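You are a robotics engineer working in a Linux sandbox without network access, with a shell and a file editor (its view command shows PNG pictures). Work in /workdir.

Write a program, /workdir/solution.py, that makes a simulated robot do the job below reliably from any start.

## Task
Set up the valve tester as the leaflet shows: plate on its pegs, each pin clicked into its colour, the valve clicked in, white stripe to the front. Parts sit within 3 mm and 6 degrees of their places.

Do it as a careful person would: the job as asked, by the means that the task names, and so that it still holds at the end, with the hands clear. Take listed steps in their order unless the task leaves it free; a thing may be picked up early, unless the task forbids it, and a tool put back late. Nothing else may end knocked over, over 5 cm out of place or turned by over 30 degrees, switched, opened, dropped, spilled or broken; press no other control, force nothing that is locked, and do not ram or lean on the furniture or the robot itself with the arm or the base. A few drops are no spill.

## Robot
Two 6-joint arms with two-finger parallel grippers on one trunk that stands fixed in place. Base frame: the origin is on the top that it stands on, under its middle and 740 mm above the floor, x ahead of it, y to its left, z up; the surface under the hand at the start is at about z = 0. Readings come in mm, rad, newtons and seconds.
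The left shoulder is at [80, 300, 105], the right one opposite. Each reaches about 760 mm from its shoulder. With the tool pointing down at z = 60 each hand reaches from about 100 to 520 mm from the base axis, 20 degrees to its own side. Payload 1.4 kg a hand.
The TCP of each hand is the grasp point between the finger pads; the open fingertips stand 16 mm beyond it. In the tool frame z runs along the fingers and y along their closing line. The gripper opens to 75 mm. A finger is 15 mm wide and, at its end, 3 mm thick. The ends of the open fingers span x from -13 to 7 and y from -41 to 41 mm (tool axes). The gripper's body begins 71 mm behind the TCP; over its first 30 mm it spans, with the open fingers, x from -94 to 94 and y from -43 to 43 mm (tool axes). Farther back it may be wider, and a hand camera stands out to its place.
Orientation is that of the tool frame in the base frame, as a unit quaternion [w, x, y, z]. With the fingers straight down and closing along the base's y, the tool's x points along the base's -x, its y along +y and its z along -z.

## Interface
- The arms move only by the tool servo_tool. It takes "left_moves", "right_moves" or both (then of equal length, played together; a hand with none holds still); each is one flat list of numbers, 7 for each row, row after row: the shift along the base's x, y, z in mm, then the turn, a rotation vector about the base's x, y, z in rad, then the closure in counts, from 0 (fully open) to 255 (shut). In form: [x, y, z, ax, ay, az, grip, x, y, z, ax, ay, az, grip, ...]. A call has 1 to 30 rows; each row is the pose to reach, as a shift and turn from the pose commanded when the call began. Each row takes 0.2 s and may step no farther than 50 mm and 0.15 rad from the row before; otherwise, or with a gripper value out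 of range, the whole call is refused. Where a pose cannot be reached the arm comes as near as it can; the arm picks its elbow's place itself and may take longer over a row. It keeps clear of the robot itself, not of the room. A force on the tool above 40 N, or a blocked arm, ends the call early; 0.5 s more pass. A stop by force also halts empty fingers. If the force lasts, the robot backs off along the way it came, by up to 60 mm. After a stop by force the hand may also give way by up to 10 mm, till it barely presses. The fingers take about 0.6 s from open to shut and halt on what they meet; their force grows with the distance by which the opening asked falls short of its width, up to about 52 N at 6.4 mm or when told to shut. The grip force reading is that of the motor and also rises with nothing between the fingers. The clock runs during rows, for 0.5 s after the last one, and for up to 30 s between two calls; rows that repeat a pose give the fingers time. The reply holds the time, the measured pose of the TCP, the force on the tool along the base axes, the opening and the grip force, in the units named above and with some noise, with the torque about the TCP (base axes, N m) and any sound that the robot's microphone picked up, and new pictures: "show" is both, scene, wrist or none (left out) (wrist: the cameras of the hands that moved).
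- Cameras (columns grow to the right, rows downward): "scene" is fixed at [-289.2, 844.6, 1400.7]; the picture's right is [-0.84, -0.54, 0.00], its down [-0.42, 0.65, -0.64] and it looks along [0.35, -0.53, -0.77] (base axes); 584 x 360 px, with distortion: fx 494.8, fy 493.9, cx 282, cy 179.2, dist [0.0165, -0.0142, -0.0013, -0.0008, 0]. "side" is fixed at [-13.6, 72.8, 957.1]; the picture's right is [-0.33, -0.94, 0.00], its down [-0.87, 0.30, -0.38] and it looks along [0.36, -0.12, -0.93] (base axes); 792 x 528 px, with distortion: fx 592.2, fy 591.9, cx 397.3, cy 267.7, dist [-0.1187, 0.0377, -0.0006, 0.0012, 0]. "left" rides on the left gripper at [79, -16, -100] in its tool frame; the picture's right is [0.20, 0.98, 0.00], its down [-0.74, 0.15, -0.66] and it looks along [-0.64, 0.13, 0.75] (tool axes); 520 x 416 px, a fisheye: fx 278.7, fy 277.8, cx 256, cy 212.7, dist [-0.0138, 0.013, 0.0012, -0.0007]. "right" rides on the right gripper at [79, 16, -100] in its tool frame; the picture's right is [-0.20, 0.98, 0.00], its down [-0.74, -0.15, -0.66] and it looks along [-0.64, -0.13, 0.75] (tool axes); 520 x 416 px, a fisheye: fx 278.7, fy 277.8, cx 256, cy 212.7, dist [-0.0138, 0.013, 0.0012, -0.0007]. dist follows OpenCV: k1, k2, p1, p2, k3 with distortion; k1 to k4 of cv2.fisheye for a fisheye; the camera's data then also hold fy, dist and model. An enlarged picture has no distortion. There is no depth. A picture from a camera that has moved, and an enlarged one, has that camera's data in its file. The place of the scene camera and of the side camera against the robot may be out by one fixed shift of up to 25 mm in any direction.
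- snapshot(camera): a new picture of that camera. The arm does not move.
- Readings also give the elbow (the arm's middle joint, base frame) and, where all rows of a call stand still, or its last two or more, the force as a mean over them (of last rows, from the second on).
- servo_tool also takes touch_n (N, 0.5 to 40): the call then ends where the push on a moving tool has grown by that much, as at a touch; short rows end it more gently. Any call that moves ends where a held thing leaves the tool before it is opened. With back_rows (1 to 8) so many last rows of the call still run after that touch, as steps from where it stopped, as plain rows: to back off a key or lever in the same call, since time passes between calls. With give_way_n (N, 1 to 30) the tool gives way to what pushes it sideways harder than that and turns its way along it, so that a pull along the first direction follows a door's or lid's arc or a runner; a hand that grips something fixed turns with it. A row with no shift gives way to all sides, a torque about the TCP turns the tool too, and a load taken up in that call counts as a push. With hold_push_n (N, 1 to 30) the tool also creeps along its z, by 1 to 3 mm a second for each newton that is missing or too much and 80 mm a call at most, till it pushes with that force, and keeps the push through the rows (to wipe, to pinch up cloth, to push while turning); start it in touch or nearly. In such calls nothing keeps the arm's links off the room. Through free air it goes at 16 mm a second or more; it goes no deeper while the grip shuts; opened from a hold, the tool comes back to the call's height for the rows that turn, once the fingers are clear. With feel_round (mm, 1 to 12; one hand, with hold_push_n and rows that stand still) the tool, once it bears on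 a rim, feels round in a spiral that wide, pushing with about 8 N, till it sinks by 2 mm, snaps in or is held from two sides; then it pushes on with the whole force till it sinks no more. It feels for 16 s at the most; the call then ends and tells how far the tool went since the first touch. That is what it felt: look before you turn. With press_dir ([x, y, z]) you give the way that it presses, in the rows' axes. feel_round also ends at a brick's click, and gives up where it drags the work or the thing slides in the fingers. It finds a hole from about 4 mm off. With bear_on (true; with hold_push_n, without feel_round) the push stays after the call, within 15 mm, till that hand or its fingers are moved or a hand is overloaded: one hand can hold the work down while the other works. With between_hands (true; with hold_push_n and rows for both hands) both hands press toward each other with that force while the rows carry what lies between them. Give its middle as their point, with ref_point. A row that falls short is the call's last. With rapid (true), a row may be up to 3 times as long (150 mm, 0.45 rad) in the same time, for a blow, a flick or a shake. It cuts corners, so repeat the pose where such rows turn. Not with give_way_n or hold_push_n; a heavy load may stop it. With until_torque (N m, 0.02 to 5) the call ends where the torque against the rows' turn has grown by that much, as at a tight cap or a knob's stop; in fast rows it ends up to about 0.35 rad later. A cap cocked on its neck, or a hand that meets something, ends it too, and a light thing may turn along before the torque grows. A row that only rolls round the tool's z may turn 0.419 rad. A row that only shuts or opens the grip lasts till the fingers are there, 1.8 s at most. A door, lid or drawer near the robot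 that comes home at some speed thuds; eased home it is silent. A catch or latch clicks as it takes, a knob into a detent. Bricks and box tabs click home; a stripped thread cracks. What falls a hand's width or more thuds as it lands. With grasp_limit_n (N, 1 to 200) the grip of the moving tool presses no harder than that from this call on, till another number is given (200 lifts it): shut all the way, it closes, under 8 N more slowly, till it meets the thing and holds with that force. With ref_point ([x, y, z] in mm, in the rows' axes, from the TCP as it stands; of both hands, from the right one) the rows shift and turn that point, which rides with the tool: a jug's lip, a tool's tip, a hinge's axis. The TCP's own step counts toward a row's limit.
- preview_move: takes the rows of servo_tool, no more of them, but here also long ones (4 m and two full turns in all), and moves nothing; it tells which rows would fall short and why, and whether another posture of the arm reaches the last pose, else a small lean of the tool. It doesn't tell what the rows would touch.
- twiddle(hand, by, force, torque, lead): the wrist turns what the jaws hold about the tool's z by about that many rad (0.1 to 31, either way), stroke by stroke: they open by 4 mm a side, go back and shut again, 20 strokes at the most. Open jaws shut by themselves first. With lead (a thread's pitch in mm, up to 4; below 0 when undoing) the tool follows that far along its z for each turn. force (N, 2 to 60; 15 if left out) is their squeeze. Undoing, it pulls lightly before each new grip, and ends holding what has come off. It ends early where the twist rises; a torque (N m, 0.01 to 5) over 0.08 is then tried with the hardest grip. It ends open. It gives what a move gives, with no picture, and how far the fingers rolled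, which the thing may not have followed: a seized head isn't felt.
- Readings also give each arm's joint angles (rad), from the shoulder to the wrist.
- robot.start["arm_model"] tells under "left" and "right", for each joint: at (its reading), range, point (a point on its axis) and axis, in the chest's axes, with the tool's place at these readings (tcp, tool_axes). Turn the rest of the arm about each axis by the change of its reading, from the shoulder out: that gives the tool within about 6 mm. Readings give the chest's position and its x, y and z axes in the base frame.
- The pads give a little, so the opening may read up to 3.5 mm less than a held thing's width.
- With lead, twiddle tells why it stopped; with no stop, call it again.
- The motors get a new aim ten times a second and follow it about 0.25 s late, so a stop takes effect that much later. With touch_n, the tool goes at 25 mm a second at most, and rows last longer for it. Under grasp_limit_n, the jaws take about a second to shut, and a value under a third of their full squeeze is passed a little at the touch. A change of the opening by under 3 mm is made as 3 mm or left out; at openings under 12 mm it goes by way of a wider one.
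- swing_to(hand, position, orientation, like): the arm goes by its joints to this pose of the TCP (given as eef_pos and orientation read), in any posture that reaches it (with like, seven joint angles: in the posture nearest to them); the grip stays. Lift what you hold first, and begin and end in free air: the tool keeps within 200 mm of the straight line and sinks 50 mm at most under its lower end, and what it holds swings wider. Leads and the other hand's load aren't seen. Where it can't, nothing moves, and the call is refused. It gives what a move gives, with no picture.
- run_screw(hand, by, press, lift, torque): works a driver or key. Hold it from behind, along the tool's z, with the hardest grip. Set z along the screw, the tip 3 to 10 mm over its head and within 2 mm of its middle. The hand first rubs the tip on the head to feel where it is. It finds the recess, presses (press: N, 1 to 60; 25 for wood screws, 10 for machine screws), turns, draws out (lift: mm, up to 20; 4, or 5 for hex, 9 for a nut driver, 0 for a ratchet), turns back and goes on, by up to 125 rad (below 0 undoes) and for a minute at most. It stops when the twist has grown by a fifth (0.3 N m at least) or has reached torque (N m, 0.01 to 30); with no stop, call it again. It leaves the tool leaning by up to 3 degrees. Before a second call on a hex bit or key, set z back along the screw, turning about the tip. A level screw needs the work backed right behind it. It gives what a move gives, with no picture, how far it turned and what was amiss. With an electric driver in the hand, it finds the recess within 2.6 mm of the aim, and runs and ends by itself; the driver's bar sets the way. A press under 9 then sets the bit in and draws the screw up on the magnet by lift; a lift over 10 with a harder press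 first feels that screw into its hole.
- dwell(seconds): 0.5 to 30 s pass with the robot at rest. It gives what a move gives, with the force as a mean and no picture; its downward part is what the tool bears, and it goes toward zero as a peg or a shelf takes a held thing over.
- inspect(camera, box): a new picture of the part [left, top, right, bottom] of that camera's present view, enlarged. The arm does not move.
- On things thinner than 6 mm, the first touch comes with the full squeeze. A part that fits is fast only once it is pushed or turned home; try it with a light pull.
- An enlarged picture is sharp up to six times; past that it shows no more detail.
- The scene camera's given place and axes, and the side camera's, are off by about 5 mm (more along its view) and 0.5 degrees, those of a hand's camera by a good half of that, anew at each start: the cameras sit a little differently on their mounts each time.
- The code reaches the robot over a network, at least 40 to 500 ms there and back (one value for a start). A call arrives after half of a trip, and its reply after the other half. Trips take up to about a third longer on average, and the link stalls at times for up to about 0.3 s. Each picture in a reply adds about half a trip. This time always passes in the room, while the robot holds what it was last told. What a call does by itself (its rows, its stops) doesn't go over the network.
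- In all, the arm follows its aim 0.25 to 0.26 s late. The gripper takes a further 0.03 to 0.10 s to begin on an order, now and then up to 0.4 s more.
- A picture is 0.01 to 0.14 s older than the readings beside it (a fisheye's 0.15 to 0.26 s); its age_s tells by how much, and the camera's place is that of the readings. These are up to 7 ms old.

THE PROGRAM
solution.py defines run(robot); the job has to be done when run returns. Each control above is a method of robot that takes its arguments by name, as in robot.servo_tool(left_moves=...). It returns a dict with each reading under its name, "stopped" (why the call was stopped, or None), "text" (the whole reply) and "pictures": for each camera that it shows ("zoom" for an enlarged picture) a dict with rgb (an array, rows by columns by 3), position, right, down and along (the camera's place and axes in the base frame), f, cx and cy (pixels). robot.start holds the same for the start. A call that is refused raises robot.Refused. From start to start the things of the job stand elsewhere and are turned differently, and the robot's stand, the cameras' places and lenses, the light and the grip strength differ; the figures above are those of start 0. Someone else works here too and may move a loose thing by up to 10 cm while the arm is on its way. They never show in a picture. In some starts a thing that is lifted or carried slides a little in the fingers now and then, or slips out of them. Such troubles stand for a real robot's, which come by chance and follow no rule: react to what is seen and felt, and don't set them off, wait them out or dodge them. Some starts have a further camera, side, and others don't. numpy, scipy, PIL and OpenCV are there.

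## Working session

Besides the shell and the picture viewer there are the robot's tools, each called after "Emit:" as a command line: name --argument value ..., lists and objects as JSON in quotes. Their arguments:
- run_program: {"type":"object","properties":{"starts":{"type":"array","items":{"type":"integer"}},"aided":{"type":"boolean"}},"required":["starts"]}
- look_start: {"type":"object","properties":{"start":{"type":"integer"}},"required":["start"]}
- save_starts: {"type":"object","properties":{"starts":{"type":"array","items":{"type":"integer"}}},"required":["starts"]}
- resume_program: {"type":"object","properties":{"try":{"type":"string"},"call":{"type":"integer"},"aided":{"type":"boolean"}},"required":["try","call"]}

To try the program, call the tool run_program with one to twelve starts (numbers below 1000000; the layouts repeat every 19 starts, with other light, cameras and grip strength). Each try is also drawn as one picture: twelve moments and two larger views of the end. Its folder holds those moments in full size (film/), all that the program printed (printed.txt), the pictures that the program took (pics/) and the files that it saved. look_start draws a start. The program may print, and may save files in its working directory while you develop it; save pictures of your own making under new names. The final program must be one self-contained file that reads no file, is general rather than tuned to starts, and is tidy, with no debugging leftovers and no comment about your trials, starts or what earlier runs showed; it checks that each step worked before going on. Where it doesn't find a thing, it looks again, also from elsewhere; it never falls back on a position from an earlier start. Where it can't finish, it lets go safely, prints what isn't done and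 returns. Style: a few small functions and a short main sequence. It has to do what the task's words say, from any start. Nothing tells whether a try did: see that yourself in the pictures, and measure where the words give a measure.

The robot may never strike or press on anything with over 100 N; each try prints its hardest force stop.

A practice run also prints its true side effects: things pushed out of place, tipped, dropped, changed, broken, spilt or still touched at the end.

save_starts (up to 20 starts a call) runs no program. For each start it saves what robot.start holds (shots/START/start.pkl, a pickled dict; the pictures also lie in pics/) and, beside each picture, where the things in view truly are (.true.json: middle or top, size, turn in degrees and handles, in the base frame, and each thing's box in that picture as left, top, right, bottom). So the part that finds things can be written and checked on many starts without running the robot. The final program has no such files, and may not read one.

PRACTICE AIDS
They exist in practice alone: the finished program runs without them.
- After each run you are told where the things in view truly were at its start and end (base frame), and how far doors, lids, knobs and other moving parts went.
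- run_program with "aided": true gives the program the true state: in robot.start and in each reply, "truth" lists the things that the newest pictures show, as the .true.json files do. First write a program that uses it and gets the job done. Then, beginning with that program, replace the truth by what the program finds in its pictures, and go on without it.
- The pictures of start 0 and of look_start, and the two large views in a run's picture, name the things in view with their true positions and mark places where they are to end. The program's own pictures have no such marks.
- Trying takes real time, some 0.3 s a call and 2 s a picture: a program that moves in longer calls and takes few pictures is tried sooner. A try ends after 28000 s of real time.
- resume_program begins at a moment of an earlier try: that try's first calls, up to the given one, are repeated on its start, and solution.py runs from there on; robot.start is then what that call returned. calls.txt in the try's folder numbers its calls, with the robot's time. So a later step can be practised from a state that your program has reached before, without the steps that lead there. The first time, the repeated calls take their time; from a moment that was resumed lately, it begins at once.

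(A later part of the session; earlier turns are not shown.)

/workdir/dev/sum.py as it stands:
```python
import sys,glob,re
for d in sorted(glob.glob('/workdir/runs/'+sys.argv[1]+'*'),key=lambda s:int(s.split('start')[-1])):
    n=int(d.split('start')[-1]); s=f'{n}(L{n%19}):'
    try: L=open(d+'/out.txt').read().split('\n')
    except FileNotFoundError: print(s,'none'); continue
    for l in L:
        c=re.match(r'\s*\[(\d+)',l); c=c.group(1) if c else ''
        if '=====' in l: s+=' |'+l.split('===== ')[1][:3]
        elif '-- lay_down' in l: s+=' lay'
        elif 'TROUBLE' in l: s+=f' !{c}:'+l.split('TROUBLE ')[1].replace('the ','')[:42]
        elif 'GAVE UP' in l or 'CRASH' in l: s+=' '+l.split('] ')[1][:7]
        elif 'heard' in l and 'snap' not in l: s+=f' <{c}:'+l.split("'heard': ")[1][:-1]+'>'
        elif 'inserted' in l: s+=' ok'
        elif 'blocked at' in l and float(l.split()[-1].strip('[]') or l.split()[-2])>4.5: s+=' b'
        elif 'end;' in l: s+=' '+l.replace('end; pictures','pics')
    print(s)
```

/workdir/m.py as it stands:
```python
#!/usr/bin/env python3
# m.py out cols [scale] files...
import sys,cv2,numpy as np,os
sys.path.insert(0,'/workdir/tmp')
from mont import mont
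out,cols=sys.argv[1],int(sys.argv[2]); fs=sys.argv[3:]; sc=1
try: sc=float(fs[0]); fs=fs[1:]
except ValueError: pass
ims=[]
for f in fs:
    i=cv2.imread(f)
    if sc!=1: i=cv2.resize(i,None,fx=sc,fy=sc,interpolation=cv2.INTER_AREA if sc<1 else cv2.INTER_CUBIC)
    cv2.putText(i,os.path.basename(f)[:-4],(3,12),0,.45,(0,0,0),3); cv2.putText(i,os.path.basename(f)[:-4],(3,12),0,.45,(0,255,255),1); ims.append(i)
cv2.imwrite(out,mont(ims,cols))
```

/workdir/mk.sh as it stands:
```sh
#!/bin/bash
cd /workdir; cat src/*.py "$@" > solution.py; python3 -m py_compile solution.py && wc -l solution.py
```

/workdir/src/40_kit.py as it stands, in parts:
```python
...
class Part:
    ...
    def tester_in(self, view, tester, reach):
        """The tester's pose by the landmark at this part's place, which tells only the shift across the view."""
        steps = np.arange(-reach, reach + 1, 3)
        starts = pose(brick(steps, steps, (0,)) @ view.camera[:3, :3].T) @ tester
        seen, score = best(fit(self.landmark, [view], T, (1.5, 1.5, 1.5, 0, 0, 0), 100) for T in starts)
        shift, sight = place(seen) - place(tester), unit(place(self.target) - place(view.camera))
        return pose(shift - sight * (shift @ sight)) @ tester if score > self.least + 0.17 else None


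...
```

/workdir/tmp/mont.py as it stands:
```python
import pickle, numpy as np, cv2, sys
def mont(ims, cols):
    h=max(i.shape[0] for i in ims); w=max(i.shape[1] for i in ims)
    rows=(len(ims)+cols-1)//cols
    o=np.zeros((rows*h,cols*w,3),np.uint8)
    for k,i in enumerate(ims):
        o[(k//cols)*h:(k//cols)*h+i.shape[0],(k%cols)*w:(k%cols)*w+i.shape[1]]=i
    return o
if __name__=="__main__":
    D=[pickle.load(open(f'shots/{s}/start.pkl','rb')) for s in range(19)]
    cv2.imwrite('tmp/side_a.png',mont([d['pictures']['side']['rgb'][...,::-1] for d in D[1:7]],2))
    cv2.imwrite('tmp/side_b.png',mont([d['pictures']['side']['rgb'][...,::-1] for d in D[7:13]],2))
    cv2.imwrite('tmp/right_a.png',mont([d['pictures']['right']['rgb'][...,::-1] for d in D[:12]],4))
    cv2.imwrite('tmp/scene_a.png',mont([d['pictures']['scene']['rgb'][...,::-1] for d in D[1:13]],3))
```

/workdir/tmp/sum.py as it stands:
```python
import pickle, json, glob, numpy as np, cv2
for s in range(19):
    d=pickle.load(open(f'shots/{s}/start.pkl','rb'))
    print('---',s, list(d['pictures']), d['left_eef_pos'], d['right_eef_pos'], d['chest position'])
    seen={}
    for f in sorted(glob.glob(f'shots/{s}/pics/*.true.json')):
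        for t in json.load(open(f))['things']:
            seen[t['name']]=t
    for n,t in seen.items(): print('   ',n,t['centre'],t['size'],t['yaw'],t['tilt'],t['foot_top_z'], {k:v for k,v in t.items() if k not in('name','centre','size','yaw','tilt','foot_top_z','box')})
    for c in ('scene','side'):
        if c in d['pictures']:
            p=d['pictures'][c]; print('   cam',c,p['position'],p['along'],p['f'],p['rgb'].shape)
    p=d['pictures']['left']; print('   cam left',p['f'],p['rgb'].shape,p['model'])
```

```bash
cd /workdir && sed -i 's/self.least + 0.17/self.least + 0.1/' src/40_kit.py && export OMP_NUM_THREADS=1 && python3 dev/fake.py 362 2 && ./mk.sh dev/harness.py
```

```text
[[1, 2, 2, 2, 1, 1, 1], [1, 1, 1, 2, 1, 2, 1], [1, 1, 2, 2, 1, 1, 1], [1, 2, 1, 2, 2, 1, 1]]
1322 solution.py
```

Emit:
run_program --starts '[134,135,137,140,142,143,144,145]'

```text
start 134: the program ran to its end; ended at 1165 s after 654 calls; force stops 0; side effects: none; picture: runs/019_start134/film.png
truly, at the start (base frame, mm): punched test plate middle [346.0, 301.0, 21.0], turned 148.0 degrees; red pin middle [292.0, -205.0, 34.0], turned -90.0 degrees; blue pin middle [325.0, -223.0, 17.0], turned 4.0 degrees; black pin middle [292.0, -255.0, 34.0], turned -90.0 degrees; green pin middle [283.0, -134.0, 17.0], turned -2.0 degrees; yellow pin middle [321.0, -179.0, 17.0], turned -95.0 degrees; red based valve middle [422.0, -200.0, 67.0], turned -65.0 degrees; card valve tester middle [362.0, 25.0, 58.0], turned -90.0 degrees; blue job board middle [357.0, 25.0, 16.0], turned -90.0 degrees; valve tester leaflet middle [627.0, 41.0, 133.0], turned -90.0 degrees
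truly, at the end (base frame, mm): punched test plate middle [324.0, 25.0, 105.0], turned -90.0 degrees; red pin middle [350.0, 90.0, 101.0], turned -124.0 degrees; blue pin middle [298.0, 64.0, 101.0], turned -175.0 degrees; black pin middle [298.0, 12.0, 101.0], turned -91.0 degrees; green pin middle [285.0, -135.0, 17.0], turned -29.0 degrees; yellow pin middle [298.0, -40.0, 101.0], turned 78.0 degrees; red based valve middle [412.0, -53.0, 135.0], turned -90.0 degrees; card valve tester middle [362.0, 25.0, 58.0], turned -90.0 degrees; blue job board middle [357.0, 25.0, 16.0], turned -90.0 degrees; valve tester leaflet middle [627.0, 41.0, 133.0], turned -90.0 degrees
Setback: the plate is not where it was.
Setback: the blue pin is not where it was.
Setback: the blue pin is not where it was.
Setback: the blue pin is not where it was.
Setback: the blue pin is not where it was.
Setback: the red pin does not sit in its place.
Setback: no grip reaches the green pin.
Setback: no grip reaches the green pin.
Setback: no grip reaches the green pin.
Setback: no grip reaches the green pin.
Setback: no grip reaches the green pin.

start 135: the simulator could not run this start; take another

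start 137: the program ran to its end; ended at 664 s after 383 calls; force stops 0; side effects: none; picture: runs/019_start137/film.png
truly, at the start (base frame, mm): punched test plate middle [349.0, 298.0, 21.0], turned 18.0 degrees; red pin middle [292.0, -205.0, 34.0], turned -90.0 degrees; blue pin middle [342.0, -230.0, 34.0], turned -90.0 degrees; black pin middle [292.0, -255.0, 34.0], turned -90.0 degrees; green pin middle [274.0, -175.0, 17.0], turned 38.0 degrees; yellow pin middle [342.0, -180.0, 34.0], turned -90.0 degrees; red based valve middle [422.0, -200.0, 67.0], turned -65.0 degrees; card valve tester middle [362.0, 25.0, 58.0], turned -90.0 degrees; blue job board middle [357.0, 25.0, 16.0], turned -90.0 degrees; valve tester leaflet middle [612.0, 24.0, 133.0], turned -90.0 degrees
truly, at the end (base frame, mm): punched test plate middle [324.0, 25.0, 105.0], turned -90.0 degrees; red pin middle [350.0, 90.0, 101.0], turned -27.0 degrees; blue pin middle [298.0, 64.0, 101.0], turned -58.0 degrees; black pin middle [298.0, 12.0, 101.0], turned -73.0 degrees; green pin middle [350.0, -14.0, 101.0], turned 166.0 degrees; yellow pin middle [298.0, -40.0, 101.0], turned -88.0 degrees; red based valve middle [412.0, -53.0, 135.0], turned -90.0 degrees; card valve tester middle [362.0, 25.0, 58.0], turned -90.0 degrees; blue job board middle [357.0, 25.0, 16.0], turned -90.0 degrees; valve tester leaflet middle [612.0, 24.0, 133.0], turned -90.0 degrees

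start 140: the program ran to its end; ended at 929 s after 515 calls; force stops 0; side effects: none; picture: runs/019_start140/film.png
truly, at the start (base frame, mm): punched test plate middle [307.0, 287.0, 21.0], turned -86.0 degrees; red pin middle [242.0, -205.0, 34.0], turned -90.0 degrees; blue pin middle [292.0, -230.0, 34.0], turned -90.0 degrees; black pin middle [242.0, -255.0, 34.0], turned -90.0 degrees; green pin middle [242.0, -155.0, 34.0], turned -90.0 degrees; yellow pin middle [278.0, -187.0, 17.0], turned -35.0 degrees; red based valve middle [372.0, -200.0, 67.0], turned -65.0 degrees; card valve tester middle [312.0, 25.0, 58.0], turned -90.0 degrees; valve tester leaflet middle [575.0, 49.0, 133.0], turned -89.0 degrees; blue job board middle [307.0, 25.0, 16.0], turned -90.0 degrees
truly, at the end (base frame, mm): punched test plate middle [274.0, 25.0, 105.0], turned -90.0 degrees; red pin middle [300.0, 90.0, 101.0], turned -43.0 degrees; blue pin middle [248.0, 64.0, 101.0], turned -58.0 degrees; black pin middle [248.0, 12.0, 101.0], turned -88.0 degrees; green pin middle [300.0, -14.0, 101.0], turned -73.0 degrees; yellow pin middle [248.0, -40.0, 101.0], turned -94.0 degrees; red based valve middle [362.0, -53.0, 135.0], turned -90.0 degrees; card valve tester middle [312.0, 25.0, 58.0], turned -90.0 degrees; blue job board middle [307.0, 25.0, 16.0], turned -90.0 degrees; valve tester leaflet middle [575.0, 49.0, 133.0], turned -89.0 degrees
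Setback: the yellow pin does not find its way in.

start 142: the program ran to its end; ended at 743 s after 408 calls; force stops 0; side effects: none; picture: runs/019_start142/film.png
truly, at the start (base frame, mm): punched test plate middle [307.0, 187.0, 21.0], turned -86.0 degrees; red pin middle [242.0, -305.0, 34.0], turned -90.0 degrees; blue pin middle [292.0, -330.0, 34.0], turned -90.0 degrees; black pin middle [242.0, -355.0, 34.0], turned -90.0 degrees; green pin middle [257.0, -241.0, 17.0], turned 69.0 degrees; yellow pin middle [292.0, -280.0, 34.0], turned -90.0 degrees; red based valve middle [372.0, -300.0, 67.0], turned -65.0 degrees; card valve tester middle [312.0, -75.0, 58.0], turned -90.0 degrees; blue job board middle [307.0, -75.0, 16.0], turned -90.0 degrees; valve tester leaflet middle [560.0, -75.0, 133.0], turned -90.0 degrees
truly, at the end (base frame, mm): punched test plate middle [274.0, -75.0, 105.0], turned -90.0 degrees; red pin middle [300.0, -10.0, 101.0], turned -89.0 degrees; blue pin middle [248.0, -36.0, 101.0], turned -73.0 degrees; black pin middle [248.0, -88.0, 101.0], turned -89.0 degrees; green pin middle [300.0, -114.0, 101.0], turned 130.0 degrees; yellow pin middle [248.0, -140.0, 101.0], turned -89.0 degrees; red based valve middle [362.0, -153.0, 135.0], turned -89.0 degrees; card valve tester middle [312.0, -75.0, 58.0], turned -90.0 degrees; blue job board middle [307.0, -75.0, 16.0], turned -90.0 degrees; valve tester leaflet middle [560.0, -75.0, 133.0], turned -90.0 degrees
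Setback: the right hand cannot reach down.

start 143: the program ran to its end; ended at 1249 s after 685 calls; force stops 1, the hardest at 45 N; side effects: none; picture: runs/019_start143/film.png
truly, at the start (base frame, mm): punched test plate middle [307.0, 237.0, 21.0], turned -86.0 degrees; red pin middle [257.0, -243.0, 17.0], turned 128.0 degrees; blue pin middle [276.0, -284.0, 17.0], turned -32.0 degrees; black pin middle [242.0, -305.0, 34.0], turned -90.0 degrees; green pin middle [242.0, -205.0, 34.0], turned -90.0 degrees; yellow pin middle [292.0, -230.0, 34.0], turned -90.0 degrees; red based valve middle [372.0, -250.0, 67.0], turned -65.0 degrees; card valve tester middle [312.0, -25.0, 58.0], turned -90.0 degrees; blue job board middle [307.0, -25.0, 16.0], turned -90.0 degrees; valve tester leaflet middle [563.0, -28.0, 133.0], turned -91.0 degrees
truly, at the end (base frame, mm): punched test plate middle [275.0, -24.0, 105.0], turned -90.0 degrees; red pin middle [301.0, 41.0, 101.0], turned 140.0 degrees; blue pin middle [249.0, 15.0, 101.0], turned -26.0 degrees; black pin middle [249.0, -37.0, 101.0], turned -102.0 degrees; green pin middle [301.0, -63.0, 101.0], turned -90.0 degrees; yellow pin middle [249.0, -89.0, 101.0], turned -90.0 degrees; red based valve middle [363.0, -102.0, 135.0], turned -90.0 degrees; card valve tester middle [313.0, -24.0, 58.0], turned -90.0 degrees; blue job board middle [308.0, -24.0, 16.0], turned -90.0 degrees; valve tester leaflet middle [563.0, -28.0, 133.0], turned -91.0 degrees
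Setback: the plate is not where it was.
Setback: something blocks the right hand.
Setback: the right arm stopped: stopped in row 4 (right hand): the arm was blocked; the commanded pose is now the measured one.
Setback: the blue pin does not find its way in.
Setback: the right arm stopped: stopped in row 2 (right hand): the force on the tool passed its limit at 45 N (the readings are from after the stop); the commanded pose is now the measured one.

start 144: the program ran to its end; ended at 1590 s after 832 calls; force stops 2, the hardest at 40 N; side effects: none; picture: runs/019_start144/film.png
truly, at the start (base frame, mm): punched test plate middle [357.0, 187.0, 21.0], turned -86.0 degrees; red pin middle [292.0, -305.0, 34.0], turned -90.0 degrees; blue pin middle [342.0, -330.0, 34.0], turned -90.0 degrees; black pin middle [299.0, -336.0, 17.0], turned 33.0 degrees; green pin middle [302.0, -266.0, 17.0], turned -9.0 degrees; yellow pin middle [342.0, -280.0, 34.0], turned -90.0 degrees; red based valve middle [422.0, -299.0, 67.0], turned -59.0 degrees; card valve tester middle [362.0, -75.0, 58.0], turned -90.0 degrees; blue job board middle [357.0, -75.0, 16.0], turned -90.0 degrees; valve tester leaflet middle [614.0, -49.0, 133.0], turned -90.0 degrees
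truly, at the end (base frame, mm): punched test plate middle [299.0, -70.0, 105.0], turned -94.0 degrees; red pin middle [330.0, -8.0, 101.0], turned -78.0 degrees; blue pin middle [276.0, -30.0, 101.0], turned -93.0 degrees; black pin middle [398.0, -23.0, 89.0], turned -9.0 degrees; green pin middle [284.0, -204.0, 17.0], turned -88.0 degrees; yellow pin middle [270.0, -134.0, 101.0], turned -93.0 degrees; red based valve middle [383.0, -301.0, 67.0], turned -63.0 degrees; card valve tester middle [338.0, -73.0, 58.0], turned -94.0 degrees; blue job board middle [332.0, -73.0, 16.0], turned -94.0 degrees; valve tester leaflet middle [614.0, -49.0, 133.0], turned -90.0 degrees
Setback: the green pin is not where it was.
Setback: the green pin cannot reach its place in this grip.
Setback: the right arm stopped: stopped in row 5 (right hand): the force on the tool passed its limit at 40 N (the readings are from after the stop); the commanded pose is now the measured one.
Setback: the right arm stopped: stopped in row 4 (right hand): the force on the tool passed its limit at 40 N (the readings are from after the stop); the commanded pose is now the measured one.
Setback: the right arm stopped: stopped in row 4 (right hand): the held thing left the tool; the commanded pose is now the measured one.
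Setback: the black pin does not find its way in.
Setback: the right arm stopped: stopped in row 4 (right hand): the arm was blocked; the commanded pose is now the measured one.
Setback: the black pin does not find its way in.
Setback: the right arm stopped: stopped in row 3 (right hand): the held thing left the tool; the commanded pose is now the measured one.
Setback: no grip reaches the black pin.
Setback: the left camera does not make out the place of the valve.
Setback: the left camera does not make out the place of the valve.
Setback: the left camera does not make out the place of the valve.
Setback: the left camera does not make out the place of the valve.
Setback: the left camera does not make out the place of the valve.

start 145: the program ran to its end; ended at 949 s after 463 calls; force stops 0; side effects: none; picture: runs/019_start145/film.png
truly, at the start (base frame, mm): punched test plate middle [307.0, 287.0, 21.0], turned -86.0 degrees; red pin middle [242.0, -205.0, 34.0], turned -90.0 degrees; blue pin middle [276.0, -245.0, 17.0], turned 36.0 degrees; black pin middle [227.0, -264.0, 17.0], turned -102.0 degrees; green pin middle [242.0, -155.0, 34.0], turned -90.0 degrees; yellow pin middle [292.0, -180.0, 34.0], turned -90.0 degrees; red based valve middle [372.0, -200.0, 67.0], turned -65.0 degrees; card valve tester middle [312.0, 25.0, 58.0], turned -90.0 degrees; valve tester leaflet middle [564.0, 50.0, 133.0], turned -91.0 degrees; blue job board middle [307.0, 25.0, 16.0], turned -90.0 degrees
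truly, at the end (base frame, mm): punched test plate middle [274.0, 25.0, 105.0], turned -90.0 degrees; red pin middle [300.0, 90.0, 101.0], turned -46.0 degrees; blue pin middle [248.0, 64.0, 101.0], turned -171.0 degrees; black pin middle [213.0, -281.0, 17.0], turned -134.0 degrees; green pin middle [300.0, -14.0, 101.0], turned -76.0 degrees; yellow pin middle [248.0, -40.0, 101.0], turned -76.0 degrees; red based valve middle [362.0, -53.0, 135.0], turned -90.0 degrees; card valve tester middle [312.0, 25.0, 58.0], turned -90.0 degrees; blue job board middle [307.0, 25.0, 16.0], turned -90.0 degrees; valve tester leaflet middle [564.0, 50.0, 133.0], turned -91.0 degrees
Setback: something blocks the right hand.
Setback: the right hand cannot reach down.
Setback: the right hand cannot reach down.
Setback: the right hand cannot reach down.
Setback: the right hand cannot reach down.
```

```bash
cd /workdir; python3 dev/sum.py 019; sed -n '/===== green/,/===== black/p' runs/019_start144/out.txt | cut -c1-220 | head -60
```

```text
134(L1): |pla !54:plate is not where it was ok |blu !125:blue pin is not where it was !143:blue pin is not where it was !164:blue pin is not where it was !182:blue pin is not where it was lay ok |red b !362:red pin does not sit in its place <384:'pop'> ok |yel lay ok |gre !526:no grip reaches green pin !533:no grip reaches green pin !540:no grip reaches green pin !547:no grip reaches green pin !555:no grip reaches green pin GAVE UP |bla ok |val ok [654 1165s] pics 165 cpu 210
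137(L4): |pla ok |blu ok |red b ok |yel ok |gre ok |bla ok |val ok [383 664s] pics 102 cpu 106
140(L7): |pla ok |blu ok |red ok |yel lay b b b !353:yellow pin does not find its way in ok |gre ok |bla ok |val ok [515 929s] pics 140 cpu 128
142(L9): |pla ok |blu ok |red ok |yel ok |gre lay !254:right hand cannot reach down ok |bla ok |val ok [408 743s] pics 107 cpu 118
143(L10): |pla !53:plate is not where it was ok |blu b !119:something blocks right hand lay b !216:right arm stopped: stopped in row 4 (right b b b b !284:blue pin does not find its way in lay !348:right arm stopped: stopped in row 2 (right ok |red lay ok |yel ok |gre ok |bla ok |val ok [685 1249s] pics 170 cpu 179
144(L11): |pla ok |blu ok |red ok |yel ok |gre !222:green pin is not where it was !244:green pin cannot reach its place in this g !245:right arm stopped: stopped in row 5 (right lay !248:right arm stopped: stopped in row 4 (right !271:right arm stopped: stopped in row 4 (right GAVE UP |bla lay b b b b !470:black pin does not find its way in b !518:right arm stopped: stopped in row 4 (right b b b !676:black pin does not find its way in lay !732:right arm stopped: stopped in row 3 (right !748:no grip reaches black pin GAVE UP |val !768:left camera does not make out place of val !773:left camera does not make out place of val !778:left camera does not make out place of val lay !811:left camera does not make out place of val !816:left camera does not make out place of val GAVE UP lay [832 1590s] pics 218 cpu 189
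145(L12): |pla ok |blu b ok |red ok |yel ok |gre ok |bla b !323:something blocks right hand lay !364:right hand cannot reach down !378:right hand cannot reach down !396:right hand cannot reach down !414:right hand cannot reach down GAVE UP |val ok [463 949s] pics 119 cpu 128
[211 432s] ===== green pin
   [214 445s] r n3 [0. 0. 0.]  pos [ 290.2 -291.2  139.7] F [-1.2 -0.3  0.5] w 74.9  
[217 450s]   STUDY green pin v64 0.69 [ 291.9 -260.2   16.7] z-axis [-14. -99.   0.] hd -98
[217 450s] plan green pin 3.5s right tool z [  7.  50. -87.] x [-12. -86. -50.] grip [-11.9  -0.   23.8] rest [ 261.2 -232.    17. ]
[217 450s] -- pick
   [219 461s] r n3 [0. 0. 0.] {'grasp_limit_n': 200} pos [ 304.9 -280.9   69.2] F [ 1.1 -0.6  1. ] w 21.3  
[222 464s]   fit pick [66] 0.27 moved [-0.  -0.6 -0.2 -0.   0.   0.6]
[222 464s] TROUBLE the green pin is not where it was
[222 464s] -- back_off
   [227 481s] r n3 [0. 0. 0.]  pos [ 309.9 -297.9  127.6] F [-1.5  0.1  0. ] w 74.9  
[230 485s]   STUDY green pin v67 0.68 [ 292.9 -260.6   16.3] z-axis [-12. -99.   0.] hd -97
[230 485s] plan green pin 0.1s right tool z [ 10.  24. -97.] x [36. 90. 26.] grip [-12.   -0.8  27.1] rest None
[230 485s] -- pick
   [233 498s] r n3 [0. 0. 0.] {'grasp_limit_n': 200} pos [ 295.2 -286.9   69.9] F [ 1.9 -1.9  0.9] w 20.5  
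[237 502s]   fit pick [69] 0.73 moved [-2.1 -1.   0.2 -0.  -0.  -0.7]
[240 506s]   fit pick [70] 0.74 moved [-0.  -0.5 -0.1 -0.   0.  -1.4]
   [243 511s] r n3 [0. 0. 0.]  pos [ 295.5 -288.3   34.9] F [ 1.3 -0.7  5.5] w 15.2  
[244 513s] -- insert
[244 513s] TROUBLE the green pin cannot reach its place in this grip
[244 513s] -- back_off
   [245 515s] r n7 [ 0. -0. 30.]  pos [ 278.4 -283.3   40.8] F [-1.6  0.6 -0.8] w 14.4 stopped in row 5 (right hand): the force on the tool passed its limit at 40 N (the readings are from after the stop); the commanded p
[245 515s] TROUBLE the right arm stopped: stopped in row 5 (right hand): the force on the tool passed its limit at 40 N (the readings are from after the stop); the commanded pose is now the measured one
[245 515s] -- back_off
[247 518s] -- lay_down
   [248 520s] r n5 [ 0.1 -0.  36. ]  pos [ 278.  -281.4   55. ] F [0.2 0.5 0.4] w 0.0 stopped in row 4 (right hand): the force on the tool passed its limit at 40 N (the readings are from after the stop); the commanded po
[248 520s] TROUBLE the right arm stopped: stopped in row 4 (right hand): the force on the tool passed its limit at 40 N (the readings are from after the stop); the commanded pose is now the measured one
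[248 520s] -- back_off
   [253 535s] r n3 [0. 0. 0.]  pos [ 301.6 -293.7  140.5] F [0.2 0.7 2.1] w 74.9  
[256 542s]   STUDY green pin v71 0.71 [ 268.7 -255.5   16.8] z-axis [-17. -98.  -0.] hd -100
[256 542s] plan green pin 0.3s right tool z [ 18.  38. -91.] x [38. 82. 42.] grip [-12.   -1.5  26.4] rest None
[256 542s] -- pick
   [258 552s] r n3 [0. 0. 0.] {'grasp_limit_n': 200} pos [ 272.7 -283.6   73.9] F [ 0.8 -0.5  0.7] w 20.5  
[261 555s]   fit pick [73] 0.85 moved [-2.4  0.5  0.1 -0.   0.  -1.4]
[264 559s]   fit pick [74] 0.85 moved [-0.5  1.1 -0.1 -0.   0.   0.4]
   [267 564s] r n3 [0. 0. 0.]  pos [ 269.1 -280.5   36. ] F [-0.1 -3.   1.8] w 15.6  
[268 566s] -- insert
   [271 575s] r n5 [ 0.1 -0.  36.1]  pos [ 265.9 -281.7   94.7] F [-0.6  0.5 -0.4] w 0.0 stopped in row 4 (right hand): the held thing left the tool; the commanded pose is now the measured one {'stopped in row 4 (right h
[271 575s] TROUBLE the right arm stopped: stopped in row 4 (right hand): the held thing left the tool; the commanded pose is now the measured one
[271 575s] GAVE UP green pin
[271 575s] -- back_off
[274 587s] ===== black pin
```

```bash
cd /workdir && d=runs/019_start144; ./m.py tmp/a.png 4 0.85 $d/o064.jpg $d/o066.jpg $d/o069.jpg $d/o070.jpg $d/o071.jpg $d/o072.jpg $d/o073.jpg $d/o074.jpg; grep -E "survey|seen" $d/out.txt | cut -c1-170 | head -20
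```

```text
[38 77s]   seen plate v16 0.98 [347.4 189.6   9.7] z-axis [  1.  -0. 100.] hd 4
[38 77s] survey (30, 250) 9.2s cups []
[43 97s]   seen blue pin v18 0.64 [ 334.8 -329.8   30.3] z-axis [ -0.   0. 100.] hd -0
[43 97s]   seen red pin v18 0.76 [ 284.  -304.9   30.6] z-axis [  0.   0. 100.] hd 0
[43 97s]   seen yellow pin v18 0.68 [ 334.2 -279.5   30.5] z-axis [ -0.   0. 100.] hd 0
[43 97s]   seen green pin v18 0.68 [ 292.  -263.3   17.2] z-axis [-11. -99.  -0.] hd -96
[43 97s]   seen black pin v18 0.50 [ 288.3 -333.3   17.6] z-axis [ 56. -83.   0.] hd -56
[43 97s]   seen valve v18 0.66 [ 413.1 -298.7   27.3] z-axis [ -0.   1. 100.] hd 30
[43 97s] survey (10, -240) 10.0s cups [(335, -330), (284, -305), (334, -280), (284, -355), (283, -254)]
[80 191s]   seen green pin v29 0.38 [ 289.3 -289.4   16.9] z-axis [13. 99.  0.] hd 83
[744 1390s]   seen black pin v202 0.38 [400.5  -7.1  84.9] z-axis [-46. -89.   0.] hd -117
[744 1390s] survey (20, 0) 3.4s cups [(283, -354), (333, -328), (281, -253), (282, -303), (332, -277), (257, -247), (243, -298), (294, -276), (291, -326), (240, -348)]
```

View /workdir/tmp/a.png

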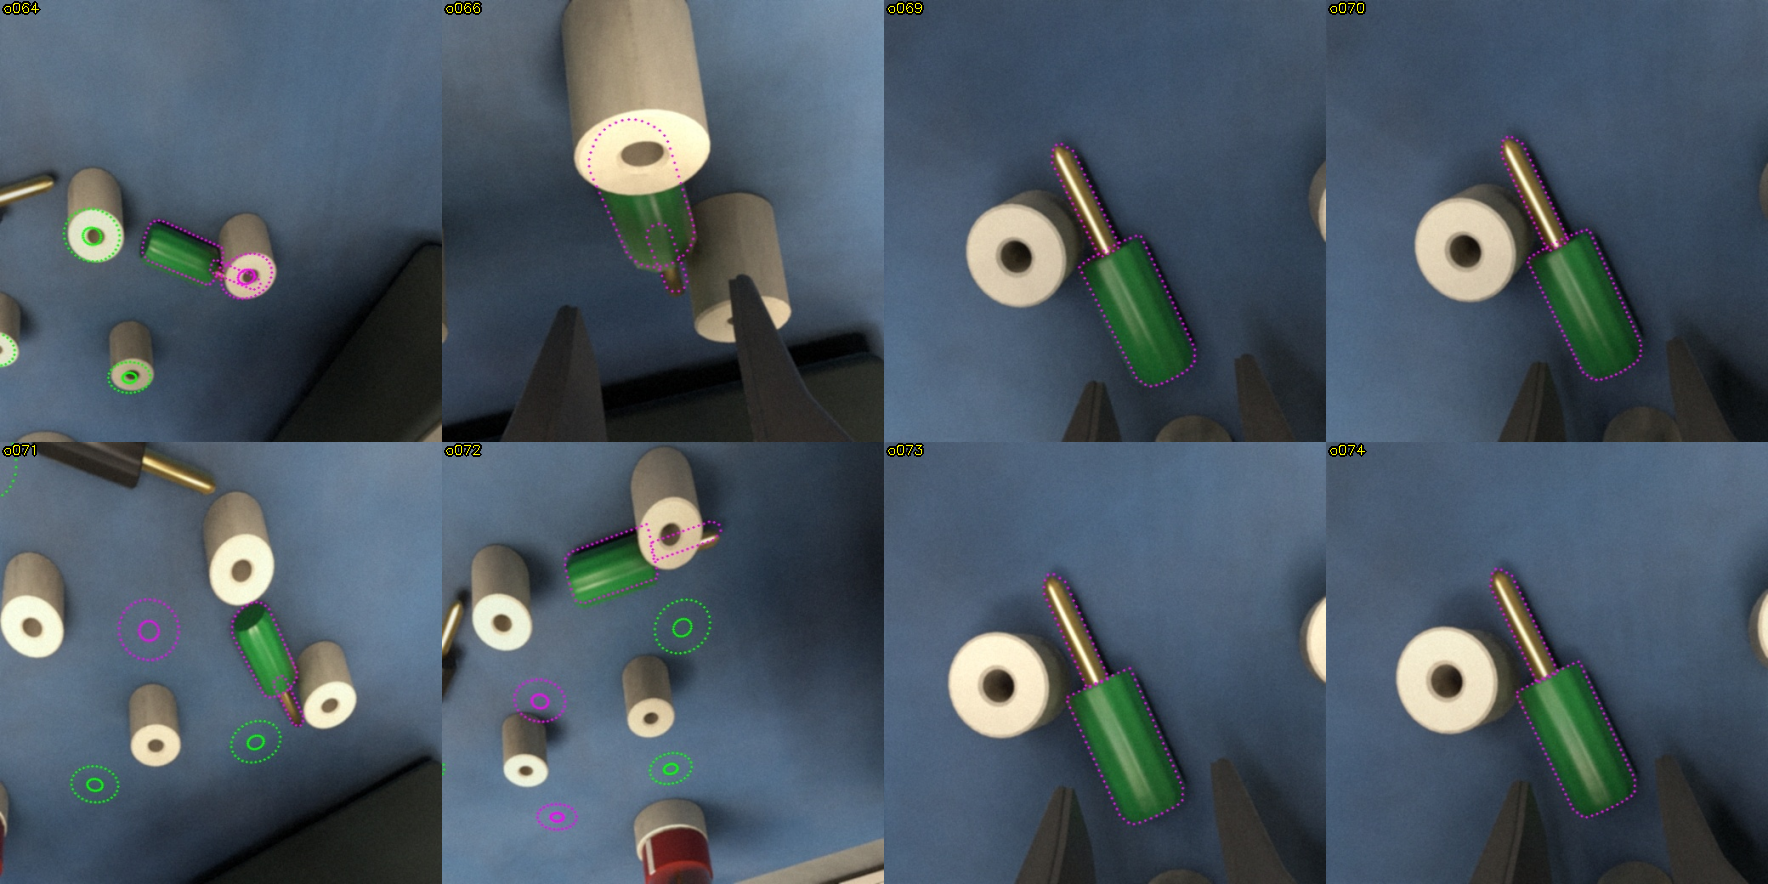

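```bash
cd /workdir && sed -n '/===== yellow/,/===== green/p' runs/019_start140/out.txt | cut -c1-200 | grep -v "measure better" | head -75
```

```text
[175 346s] ===== yellow pin
   [179 358s] r n3 [0. 0. 0.]  pos [ 252.7 -200.   128. ] F [1.7 1.1 2.1] w 75.0  
[182 364s]   STUDY yellow pin v54 0.83 [ 274.8 -140.7   16.8] z-axis [-13.  99.   0.] hd 97
[182 364s] plan yellow pin 3.7s right tool z [ -6.  50. -87.] x [ 11. -86. -50.] grip [-11.9   0.    2.2] rest [ 193.4 -153.9   17. ]
[182 364s] -- pick
   [185 378s] r n3 [0. 0. 0.] {'grasp_limit_n': 200} pos [ 281.  -144.4   66.2] F [ 0.9 -1.1  1.4] w 21.0  
[188 381s]   fit pick [56] 0.77 moved [-3.3  2.8  1.   0.   0.   0.6]
[191 384s]   fit pick [57] 0.68 moved [-0.2 -0.1  0.2  0.   0.  -0.2]
   [194 389s] r n3 [0. 0. 0.]  pos [ 276.7 -143.3   27. ] F [-1.1 -0.8  2.8] w 10.9  
[195 392s] -- lay_down
[206 409s]      blocked at [-1.2  1.2  2.8]
[206 409s] -- let_go
   [207 410s] r n3 [0. 0. 0.]  pos [ 193.7 -156.8   27.3] F [-1.8 -0.9  5.7] w 21.8  
   [210 420s] r n3 [0. 0. 0.]  pos [ 196.5 -192.   131.6] F [ 0.4 -1.1 -1.7] w 74.9  
[213 425s]   STUDY yellow pin v58 0.87 [ 194.4 -152.5   16.7] z-axis [-70.  71.   0.] hd 135
[213 425s] plan yellow pin 0.5s right tool z [ 30. -30. -91.] x [ 64. -65.  42.] grip [-12.    0.   18.6] rest None
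[213 425s] -- pick
   [215 438s] r n3 [0. 0. 0.] {'grasp_limit_n': 200} pos [ 189.5 -143.9   73.9] F [ 0.6 -1.   0.6] w 20.4  
[218 440s]   fit pick [60] 0.90 moved [-3.1  0.2  0.4  0.   0.   0.2]
[221 444s]   fit pick [61] 0.90 moved [-0.4 -0.1  0.2  0.   0.   0.4]
   [227 452s] r n3 [0. 0. 0.]  pos [ 186.2 -143.4   31.4] F [-1.8  2.8  8.5] w 11.0  
[228 454s] -- insert
[236 471s]   fit measure ['l63 0.90 [0.1 0.5 0.2]', 'r64 0.81 [-2.8  7.1  6.8]'] 0.74 moved [-1.9 -0.7 -0.9 -0.2  1.2 -0. ]
[236 471s]      off [-1.9 -8.  21.3  0.1  1.1 -0. ]
[236 471s] -- line_up
[238 471s]   fit measure ['l65 0.89 [ 0.2 -0.5 -0.2]', 'r66 0.80 [0.3 1.2 0. ]'] 0.75 moved [-0.3 -0.1 -0.1 -0.   0.1 -0. ]
[238 471s]      off [-2.  -9.1 21.1  0.1  1.3 -0.1]
[242 479s]   fit measure ['l67 0.85 [-0.1  0.7  0.4]', 'r68 0.74 [-0.9  1.3 -0.1]'] 0.76 moved [-0.1 -0.2  0.1  0.4 -1.4 -0. ]
[242 479s]      off [ 1.  -0.3 22.  -0.1  0.1  0.3]
[250 491s]      blocked at [-1.8 -4.1  5.9]
[258 502s]   fit measure ['l69 0.72 [ 0.2 -0.4 -0.4]', 'r70 0.89 [ 0.2  0.9 -2.2]'] 0.77 moved [-0.3  0.2  0.3 -0.1  0.1  0. ]
[258 502s]      off [-1.9 -4.5 15.3 -2.   1.1  0.3]
[259 505s] -- line_up
[261 505s]   fit measure ['l71 0.89 [ 0.  -0.5 -0.2]', 'r72 0.78 [ 0.  -1.6  2.2]'] 0.77 moved [ 0.5  0.3 -0.4  0.  -0.3  0. ]
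[261 505s]      off [-3.9 -6.1 17.6 -3.2  1.1  0.4]
[266 511s]   fit measure ['l73 0.85 [-0.2 -0.5 -0.4]', 'r74 0.82 [0.3 1.8 0.2]'] 0.78 moved [-0.9 -0.2  0.2 -0.1  0.3  0. ]
[266 511s]      off [-1.8 -1.3 22.5  0.2  0.2  0.4]
[270 516s]   fit measure ['l75 0.89 [0.2 0.5 0.3]', 'r76 0.85 [-0.9  1.5 -0.2]'] 0.81 moved [-0.8 -0.2 -0.  -0.  -0.   0. ]
[270 516s]      off [ 0.6 -1.1 22.9  0.1 -0.4 -0.2]
[274 521s]   fit measure ['l77 0.89 [0.1 0.7 0.3]', 'r78 0.85 [0.2 2.2 0.2]'] 0.77 moved [-0.5  0.1 -0.1  0.2 -0.6  0. ]
[274 521s]      off [ 0.5 -2.1 21.9  0.3 -0.6 -0.1]
[278 526s]   fit measure ['l79 0.86 [-0.1  0.8  0.3]', 'r80 0.85 [-0.6  1.2  0.8]'] 0.80 moved [ 0.  -0.3 -0.2 -0.  -0.3 -0. ]
[278 526s]      off [ 0.6 -1.2 22.1  0.2 -0.2 -0.1]
[282 531s]   fit measure ['l81 0.87 [ 0.  -0.5 -0.3]', 'r82 0.84 [0.3 1.5 0.4]'] 0.80 moved [-0.4  0.2 -0.2  0.1 -0.1  0. ]
[282 531s]      off [-0.1 -0.6 22.2 -0.   0.   0.2]
[291 544s]      blocked at [-1.5 -6.9  4.5]
[299 555s]   fit measure ['l83 0.61 [ 0.2 -0.5 -0.1]', 'r84 0.87 [-0.8  0.9 -2.6]'] 0.73 moved [ 0.9 -0.1  0.1 -0.  -0.  -0. ]
[299 555s]      off [-0.7 -8.4 14.  -3.5  0.5  0.3]
[300 559s] -- line_up
[302 559s]   fit measure ['l85 0.89 [-0.3  0.6  0.4]', 'r86 0.82 [ 1.1 -1.   2.6]'] 0.75 moved [0.4 0.3 0.3 0.1 0.1 0. ]
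[302 559s]      off [-3.  -7.9 16.9 -3.6  1.7  0.3]
[307 565s]   fit measure ['l87 0.83 [-0.   0.6  0.2]', 'r88 0.88 [-0.8  0.8 -0.6]'] 0.76 moved [-0.3 -0.1 -0.1 -0.   0.3 -0. ]
[307 565s]      off [ 0.4 -1.2 21.9 -0.2  0.2 -0.2]
[311 570s]   fit measure ['l89 0.79 [0.1 0.7 0.4]', 'r90 0.87 [ 0.7 -0.4 -0.2]'] 0.75 moved [ 0.1  0.3 -0.2  0.2 -0.4  0. ]
[311 570s]      off [ 0.6  0.9 21.9  0.3 -0.4 -0.1]
[319 582s]      blocked at [-1.2 -4.2  5.1]
[327 592s]   fit measure ['l91 0.70 [ 0.  -0.5 -0.4]', 'r92 0.82 [-0.9  1.5 -1.5]'] 0.72 moved [-1.1 -0.5  0.1 -0.3  0.5 -0. ]
[327 592s]      off [-1.2 -6.3 13.9 -2.8  2.8  0.3]
[328 596s] -- line_up
[330 596s]   fit measure ['l93 0.91 [0.1 0.7 0.4]', 'r94 0.78 [ 1.  -1.9  0.9]'] 0.73 moved [ 0.4 -0.3 -0.2  0.4 -1.5  0. ]
[330 596s]      off [-5.5 -3.8 17.  -2.2  0.5  0.9]
[336 604s]   fit measure ['l95 0.77 [-0.1 -0.6 -0.2]', 'r96 0.88 [-0.7  0.8  0.5]'] 0.76 moved [-0.4  0.3 -0.  -0.1  0.5  0.1]
[336 604s]      off [ 0.6 -0.9 20.9 -0.2  0.3 -0.1]
[344 616s]      blocked at [-1.  -5.7  5.2]
[352 626s]   fit measure ['l97 0.63 [0.2 0.6 0.5]', 'r98 0.87 [-0.4 -1.2 -2.1]'] 0.73 moved [ 1.3  0.3 -0.2 -0.  -0.3  0. ]
[352 626s]      off [-1.  -5.  14.5 -2.7  0.2 -0.4]
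[353 630s] TROUBLE the yellow pin does not find its way in
[353 630s] -- back_off
[357 646s] -- insert
[364 661s]   fit measure ['l100 0.97 [-0.1  0.3 -0.2]', 'r101 0.94 [-0.8  1.4 -1.3]'] 0.81 moved [-0.2  0.9 -0.3  0.6 -0.   0.1]
[364 661s]      off [ 1.7  0.9 32.4  0.5  0.2 -0.1]
[364 661s] -- line_up
[367 665s]   fit measure ['l102 0.94 [ 0.2 -0.3 -0.2]', 'r103 0.93 [-0.9  0.9  0.4]'] 0.81 moved [-0.4 -0.   0.2  0.1  0.1  0.1]
[367 665s]      off [ 1.3 -1.9 20.2  0.4  0.2 -0.4]
[371 670s]   fit measure ['l104 0.96 [ 0.4 -0.6 -0.2]', 'r105 0.98 [ 0.8  0.3 -0.4]'] 0.81 moved [ 0.3  0.1 -0.5  0.3 -0.2 -0.1]
```

```bash
cd /workdir && d=runs/019_start140; ./m.py tmp/a.png 3 1 $d/o064.jpg $d/o068.jpg $d/o070.jpg $d/o067.jpg $d/o069.jpg $d/o101.jpg;  sed -n '/===== blue/,/===== red/p' runs/019_start143/out.txt | cut -c1-190 | grep -v "measure better" | grep -E "plan|TROUBLE|blocked|STUDY|measure \[|^   \[" | head -56
```

```text
[111 235s]   STUDY blue pin v36 0.75 [ 271.9 -288.3   16.4] z-axis [  7. 100.  -0.] hd 86
[111 235s] plan blue pin 4.0s right tool z [  -0.   -0. -100.] x [  7. 100.  -0.] grip [-11.  -0. -12.] rest [ 267.6 -308.3   17. ]
   [115 256s] r n3 [0. 0. 0.] {'grasp_limit_n': 200} pos [ 255.5 -296.2   69. ] F [-0.4 -0.8  3.2] w 20.5  
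[119 263s]      blocked at [-15.5   9.1  10.5]
[119 263s] TROUBLE something blocks the right hand
   [124 277s] r n3 [0. 0. 0.]  pos [ 271.  -321.1  140.6] F [ 1.5 -1.2  1.7] w 74.9  
[127 283s]   STUDY blue pin v38 0.80 [ 270.6 -286.3   16.2] z-axis [  5. 100.   0.] hd 87
[127 283s] plan blue pin 4.3s right tool z [  2.  50. -87.] x [ -4. -87. -50.] grip [-11.9   0.  -22.8] rest [ 292.9 -333.1   17. ]
   [131 306s] r n3 [0. 0. 0.] {'grasp_limit_n': 200} pos [ 274.4 -310.3   71.5] F [0.  0.1 1.7] w 20.5  
   [140 316s] r n3 [0. 0. 0.]  pos [ 276.7 -307.7   29.7] F [ 1.  -1.7  3.4] w 2.3  
   [155 344s] r n3 [0. 0. 0.]  pos [ 294.2 -313.    27.4] F [-2.5  0.9 17.6] w 13.9  
   [159 356s] r n3 [0. 0. 0.]  pos [ 301.3 -358.2  120.8] F [-2.2  0.5 -2.2] w 74.6  
[162 362s]   STUDY blue pin v42 0.85 [ 289.  -340.9   15.6] z-axis [ 57. -82.   1.] hd -55
[162 362s] plan blue pin 0.4s right tool z [-23.  34. -91.] x [-52.  75.  41.] grip [-12.    0.   18.6] rest None
   [164 371s] r n3 [0. 0. 0.] {'grasp_limit_n': 200} pos [ 304.2 -360.4   68.7] F [-1.   0.5  0.7] w 20.8  
   [174 383s] r n3 [0. 0. 0.]  pos [ 302.7 -356.8   29.5] F [-1.9 -0.1  3. ] w 11.2  
   [177 390s] l n3 [0. 0. 0.]  pos [233.8 115.7 211.6] F [1.8 1.1 2.5] w 74.6  
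[184 405s]   fit measure ['l47 0.99 [0.1 0.2 0.2]', 'r48 0.99 [ 1.5 -0.  -0.1]'] 0.67 moved [ 0.2 -0.5  0.1 -0.4  0.2 -0.1]
[188 410s]   fit measure ['l49 0.92 [-0.2  0.2  0.2]', 'r50 0.96 [-0.8  0.6 -0.1]'] 0.68 moved [ 0.1  0.2  0.4  0.2 -0.3  0. ]
[204 430s]   fit measure ['l51 0.93 [1.  0.8 0. ]', 'r52 0.99 [ 0.9 -0.8 -3.5]'] 0.40 moved [ 0.6  0.1  1.5  0.5 -1.  -0. ]
[207 433s]   fit measure ['l53 0.94 [-0.2  0.4  0.2]', 'r54 0.99 [-0.5  1.9  0.4]'] 0.56 moved [ 0.9  0.6 -0.7  0.5 -0.7 -0. ]
[214 443s]      blocked at [0.3 0.1 7.1]
   [216 447s] r n4 [-10.7 -23.9 -23.7]  pos [236.8  15.3 128.6] F [-0.4 -2.6  2.2] w 11.2 stopped in row 4 (right hand): the arm was blocked; the commanded pose is now the measured one {'sto
[216 447s] TROUBLE the right arm stopped: stopped in row 4 (right hand): the arm was blocked; the commanded pose is now the measured one
[229 483s]   fit measure ['l56 0.99 [-0.6  0.6  0.4]', 'r57 0.99 [-1.1  1.6 -1.1]'] 0.64 moved [-0.2 -0.8 -0.6 -1.4  0.4  0. ]
[232 486s]   fit measure ['l58 0.90 [ 0.6 -0.4 -0.3]', 'r59 0.98 [ 1.5 -1.   0.4]'] 0.65 moved [ 0.5 -0.2  0.1  0.2 -0.2 -0.1]
[236 491s]   fit measure ['l60 0.99 [-0.6  0.2  0.4]', 'r61 0.95 [ 1.6 -1.1 -0.4]'] 0.64 moved [ 0.1  0.4  0.3  0.1  0.  -0. ]
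[240 496s]   fit measure ['l62 0.98 [-0.6  0.6  0.4]', 'r63 0.91 [-1.5  1.1 -0.5]'] 0.65 moved [-0.4  0.  -0.1 -0.9  0.4  0.1]
[245 503s]      blocked at [-1.2 -1.7  7.4]
[248 505s]   fit measure ['l64 0.98 [-0.5  0.5  0.4]', 'r65 0.96 [ 1.5 -1.   1. ]'] 0.65 moved [ 0.3 -0.2 -0.2  0.1 -0.1 -0.1]
[253 511s]   fit measure ['l66 0.99 [ 0.6 -0.3 -0.4]', 'r67 0.97 [ 1.5 -1.  -0.3]'] 0.63 moved [ 0.2  0.1  0.1 -0.3  0.1 -0. ]
[258 517s]   fit measure ['l68 0.97 [-0.7  0.1  0.3]', 'r69 0.98 [-1.3 -0.1 -3.4]'] 0.65 moved [0.  0.5 0.3 0.1 0.  0. ]
[262 523s]      blocked at [-1.5 -1.8 10.1]
[265 525s]   fit measure ['l70 0.99 [ 0.8  0.  -0.3]', 'r71 0.92 [-1.2 -0.1  3. ]'] 0.61 moved [-0.2 -0.3  0.1 -0.1  0.1  0. ]
[270 531s]   fit measure ['l72 0.99 [ 0.5 -0.4 -0.3]', 'r73 0.94 [ 1.2  0.1 -3.6]'] 0.66 moved [ 0.2  0.2 -0.   0.3 -0.1 -0. ]
[274 537s]      blocked at [-0.6  1.2 10. ]
[279 542s]   fit measure ['l74 0.99 [ 0.5 -0.3 -0.2]', 'r75 0.96 [ 1.2 -1.   1.6]'] 0.65 moved [ 0.2 -0.2  0.3  0.1 -0.1 -0. ]
[283 548s]      blocked at [-1.3 -0.8  8.9]
[284 550s] TROUBLE the blue pin does not find its way in
   [292 573s] r n3 [0. 0. 0.]  pos [ 301.9 -352.2   30.1] F [-0.2  0.5  0.1] w 22.1  
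   [296 583s] r n3 [0. 0. 0.]  pos [ 261.2 -344.4  153.2] F [ 2.8 -0.4  2.5] w 74.9  
[299 586s]   STUDY blue pin v76 0.69 [ 288.5 -339.8   15.4] z-axis [ 57. -82.   0.] hd -55
[299 586s] plan blue pin 0.4s right tool z [-23.  35. -91.] x [-52.  74.  42.] grip [-12.    0.   26.6] rest None
   [301 595s] r n3 [0. 0. 0.] {'grasp_limit_n': 200} pos [ 310.5 -368.7   67.2] F [-0.6  0.  -0.6] w 20.8  
   [311 606s] r n3 [0. 0. 0.]  pos [ 306.8 -360.1   29.4] F [ 1.4 -2.8  3.3] w 10.9  
[320 625s]   fit measure ['l81 0.99 [ 0.6 -0.4 -0.2]', 'r82 0.99 [ 0.4  2.7 -1.2]'] 0.72 moved [ 0.9  0.1 -0.6  0.5 -0.6 -0.1]
[324 630s]   fit measure ['l83 0.98 [ 0.3 -0.6 -0.3]', 'r84 0.99 [-0.2  1.   0.2]'] 0.72 moved [ 0.4 -0.1  0.2 -0.1 -0.2 -0.1]
[328 635s]   fit measure ['l85 0.97 [ 0.4 -0.7 -0.4]', 'r86 0.99 [-0.5 -0.2  0.1]'] 0.71 moved [-0.2 -0.  -0.   0.2  0.   0. ]
   [343 655s] r n4 [-18.9 -31.3 -22.9]  pos [237.4   9.2 124.1] F [-10.  -14.2  28.6] w 10.9  {'proached as far as the arm can': "row 1 (row 1: the arm would meet the robot's body; short by 
   [344 655s] r n4 [-20.1 -33.2 -16.9]  pos [237.5   9.2 124.1] F [ -9.1 -13.5  27.8] w 10.9  {'proached as far as the arm can': "row 1 (row 1: the arm would meet the robot's body; short by 
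   [345 656s] r n4 [-20.7 -34.3 -10.6]  pos [237.5   9.3 124.1] F [ -9.7 -14.6  27.9] w 10.9  {'proached as far as the arm can': "row 1 (row 1: the arm would meet the robot's body; short by 
   [346 657s] r n4 [-20.8 -34.5  -4.2]  pos [237.5   9.3 124.1] F [-10.2 -13.7  27.3] w 10.9  {'proached as far as the arm can': "row 1 (row 1: the arm would meet the robot's body; short by 
   [347 658s] r n4 [-20.5 -33.9   2.1]  pos [237.5   9.3 124.1] F [ -8.8 -12.8  28.1] w 10.9  {'proached as far as the arm can': "row 1 (row 1: the arm would meet the robot's body; short by 
   [348 659s] r n10 [150.5 249.7 169.8]  pos [242.8  14.6 135.4] F [-1.8 -3.8  4.1] w 10.9 stopped in row 2 (right hand): the force on the tool passed its limit at 45 N (the readings are fro
[348 659s] TROUBLE the right arm stopped: stopped in row 2 (right hand): the force on the tool passed its limit at 45 N (the readings are from after the stop); the commanded pose is now the 
[361 694s]   fit measure ['l88 0.99 [ 0.3 -0.5 -0.7]', 'r89 0.99 [-0.4  1.4 -0.9]'] 0.51 moved [-0.1 -2.2  2.6 -2.2  0.3 -0.1]
```

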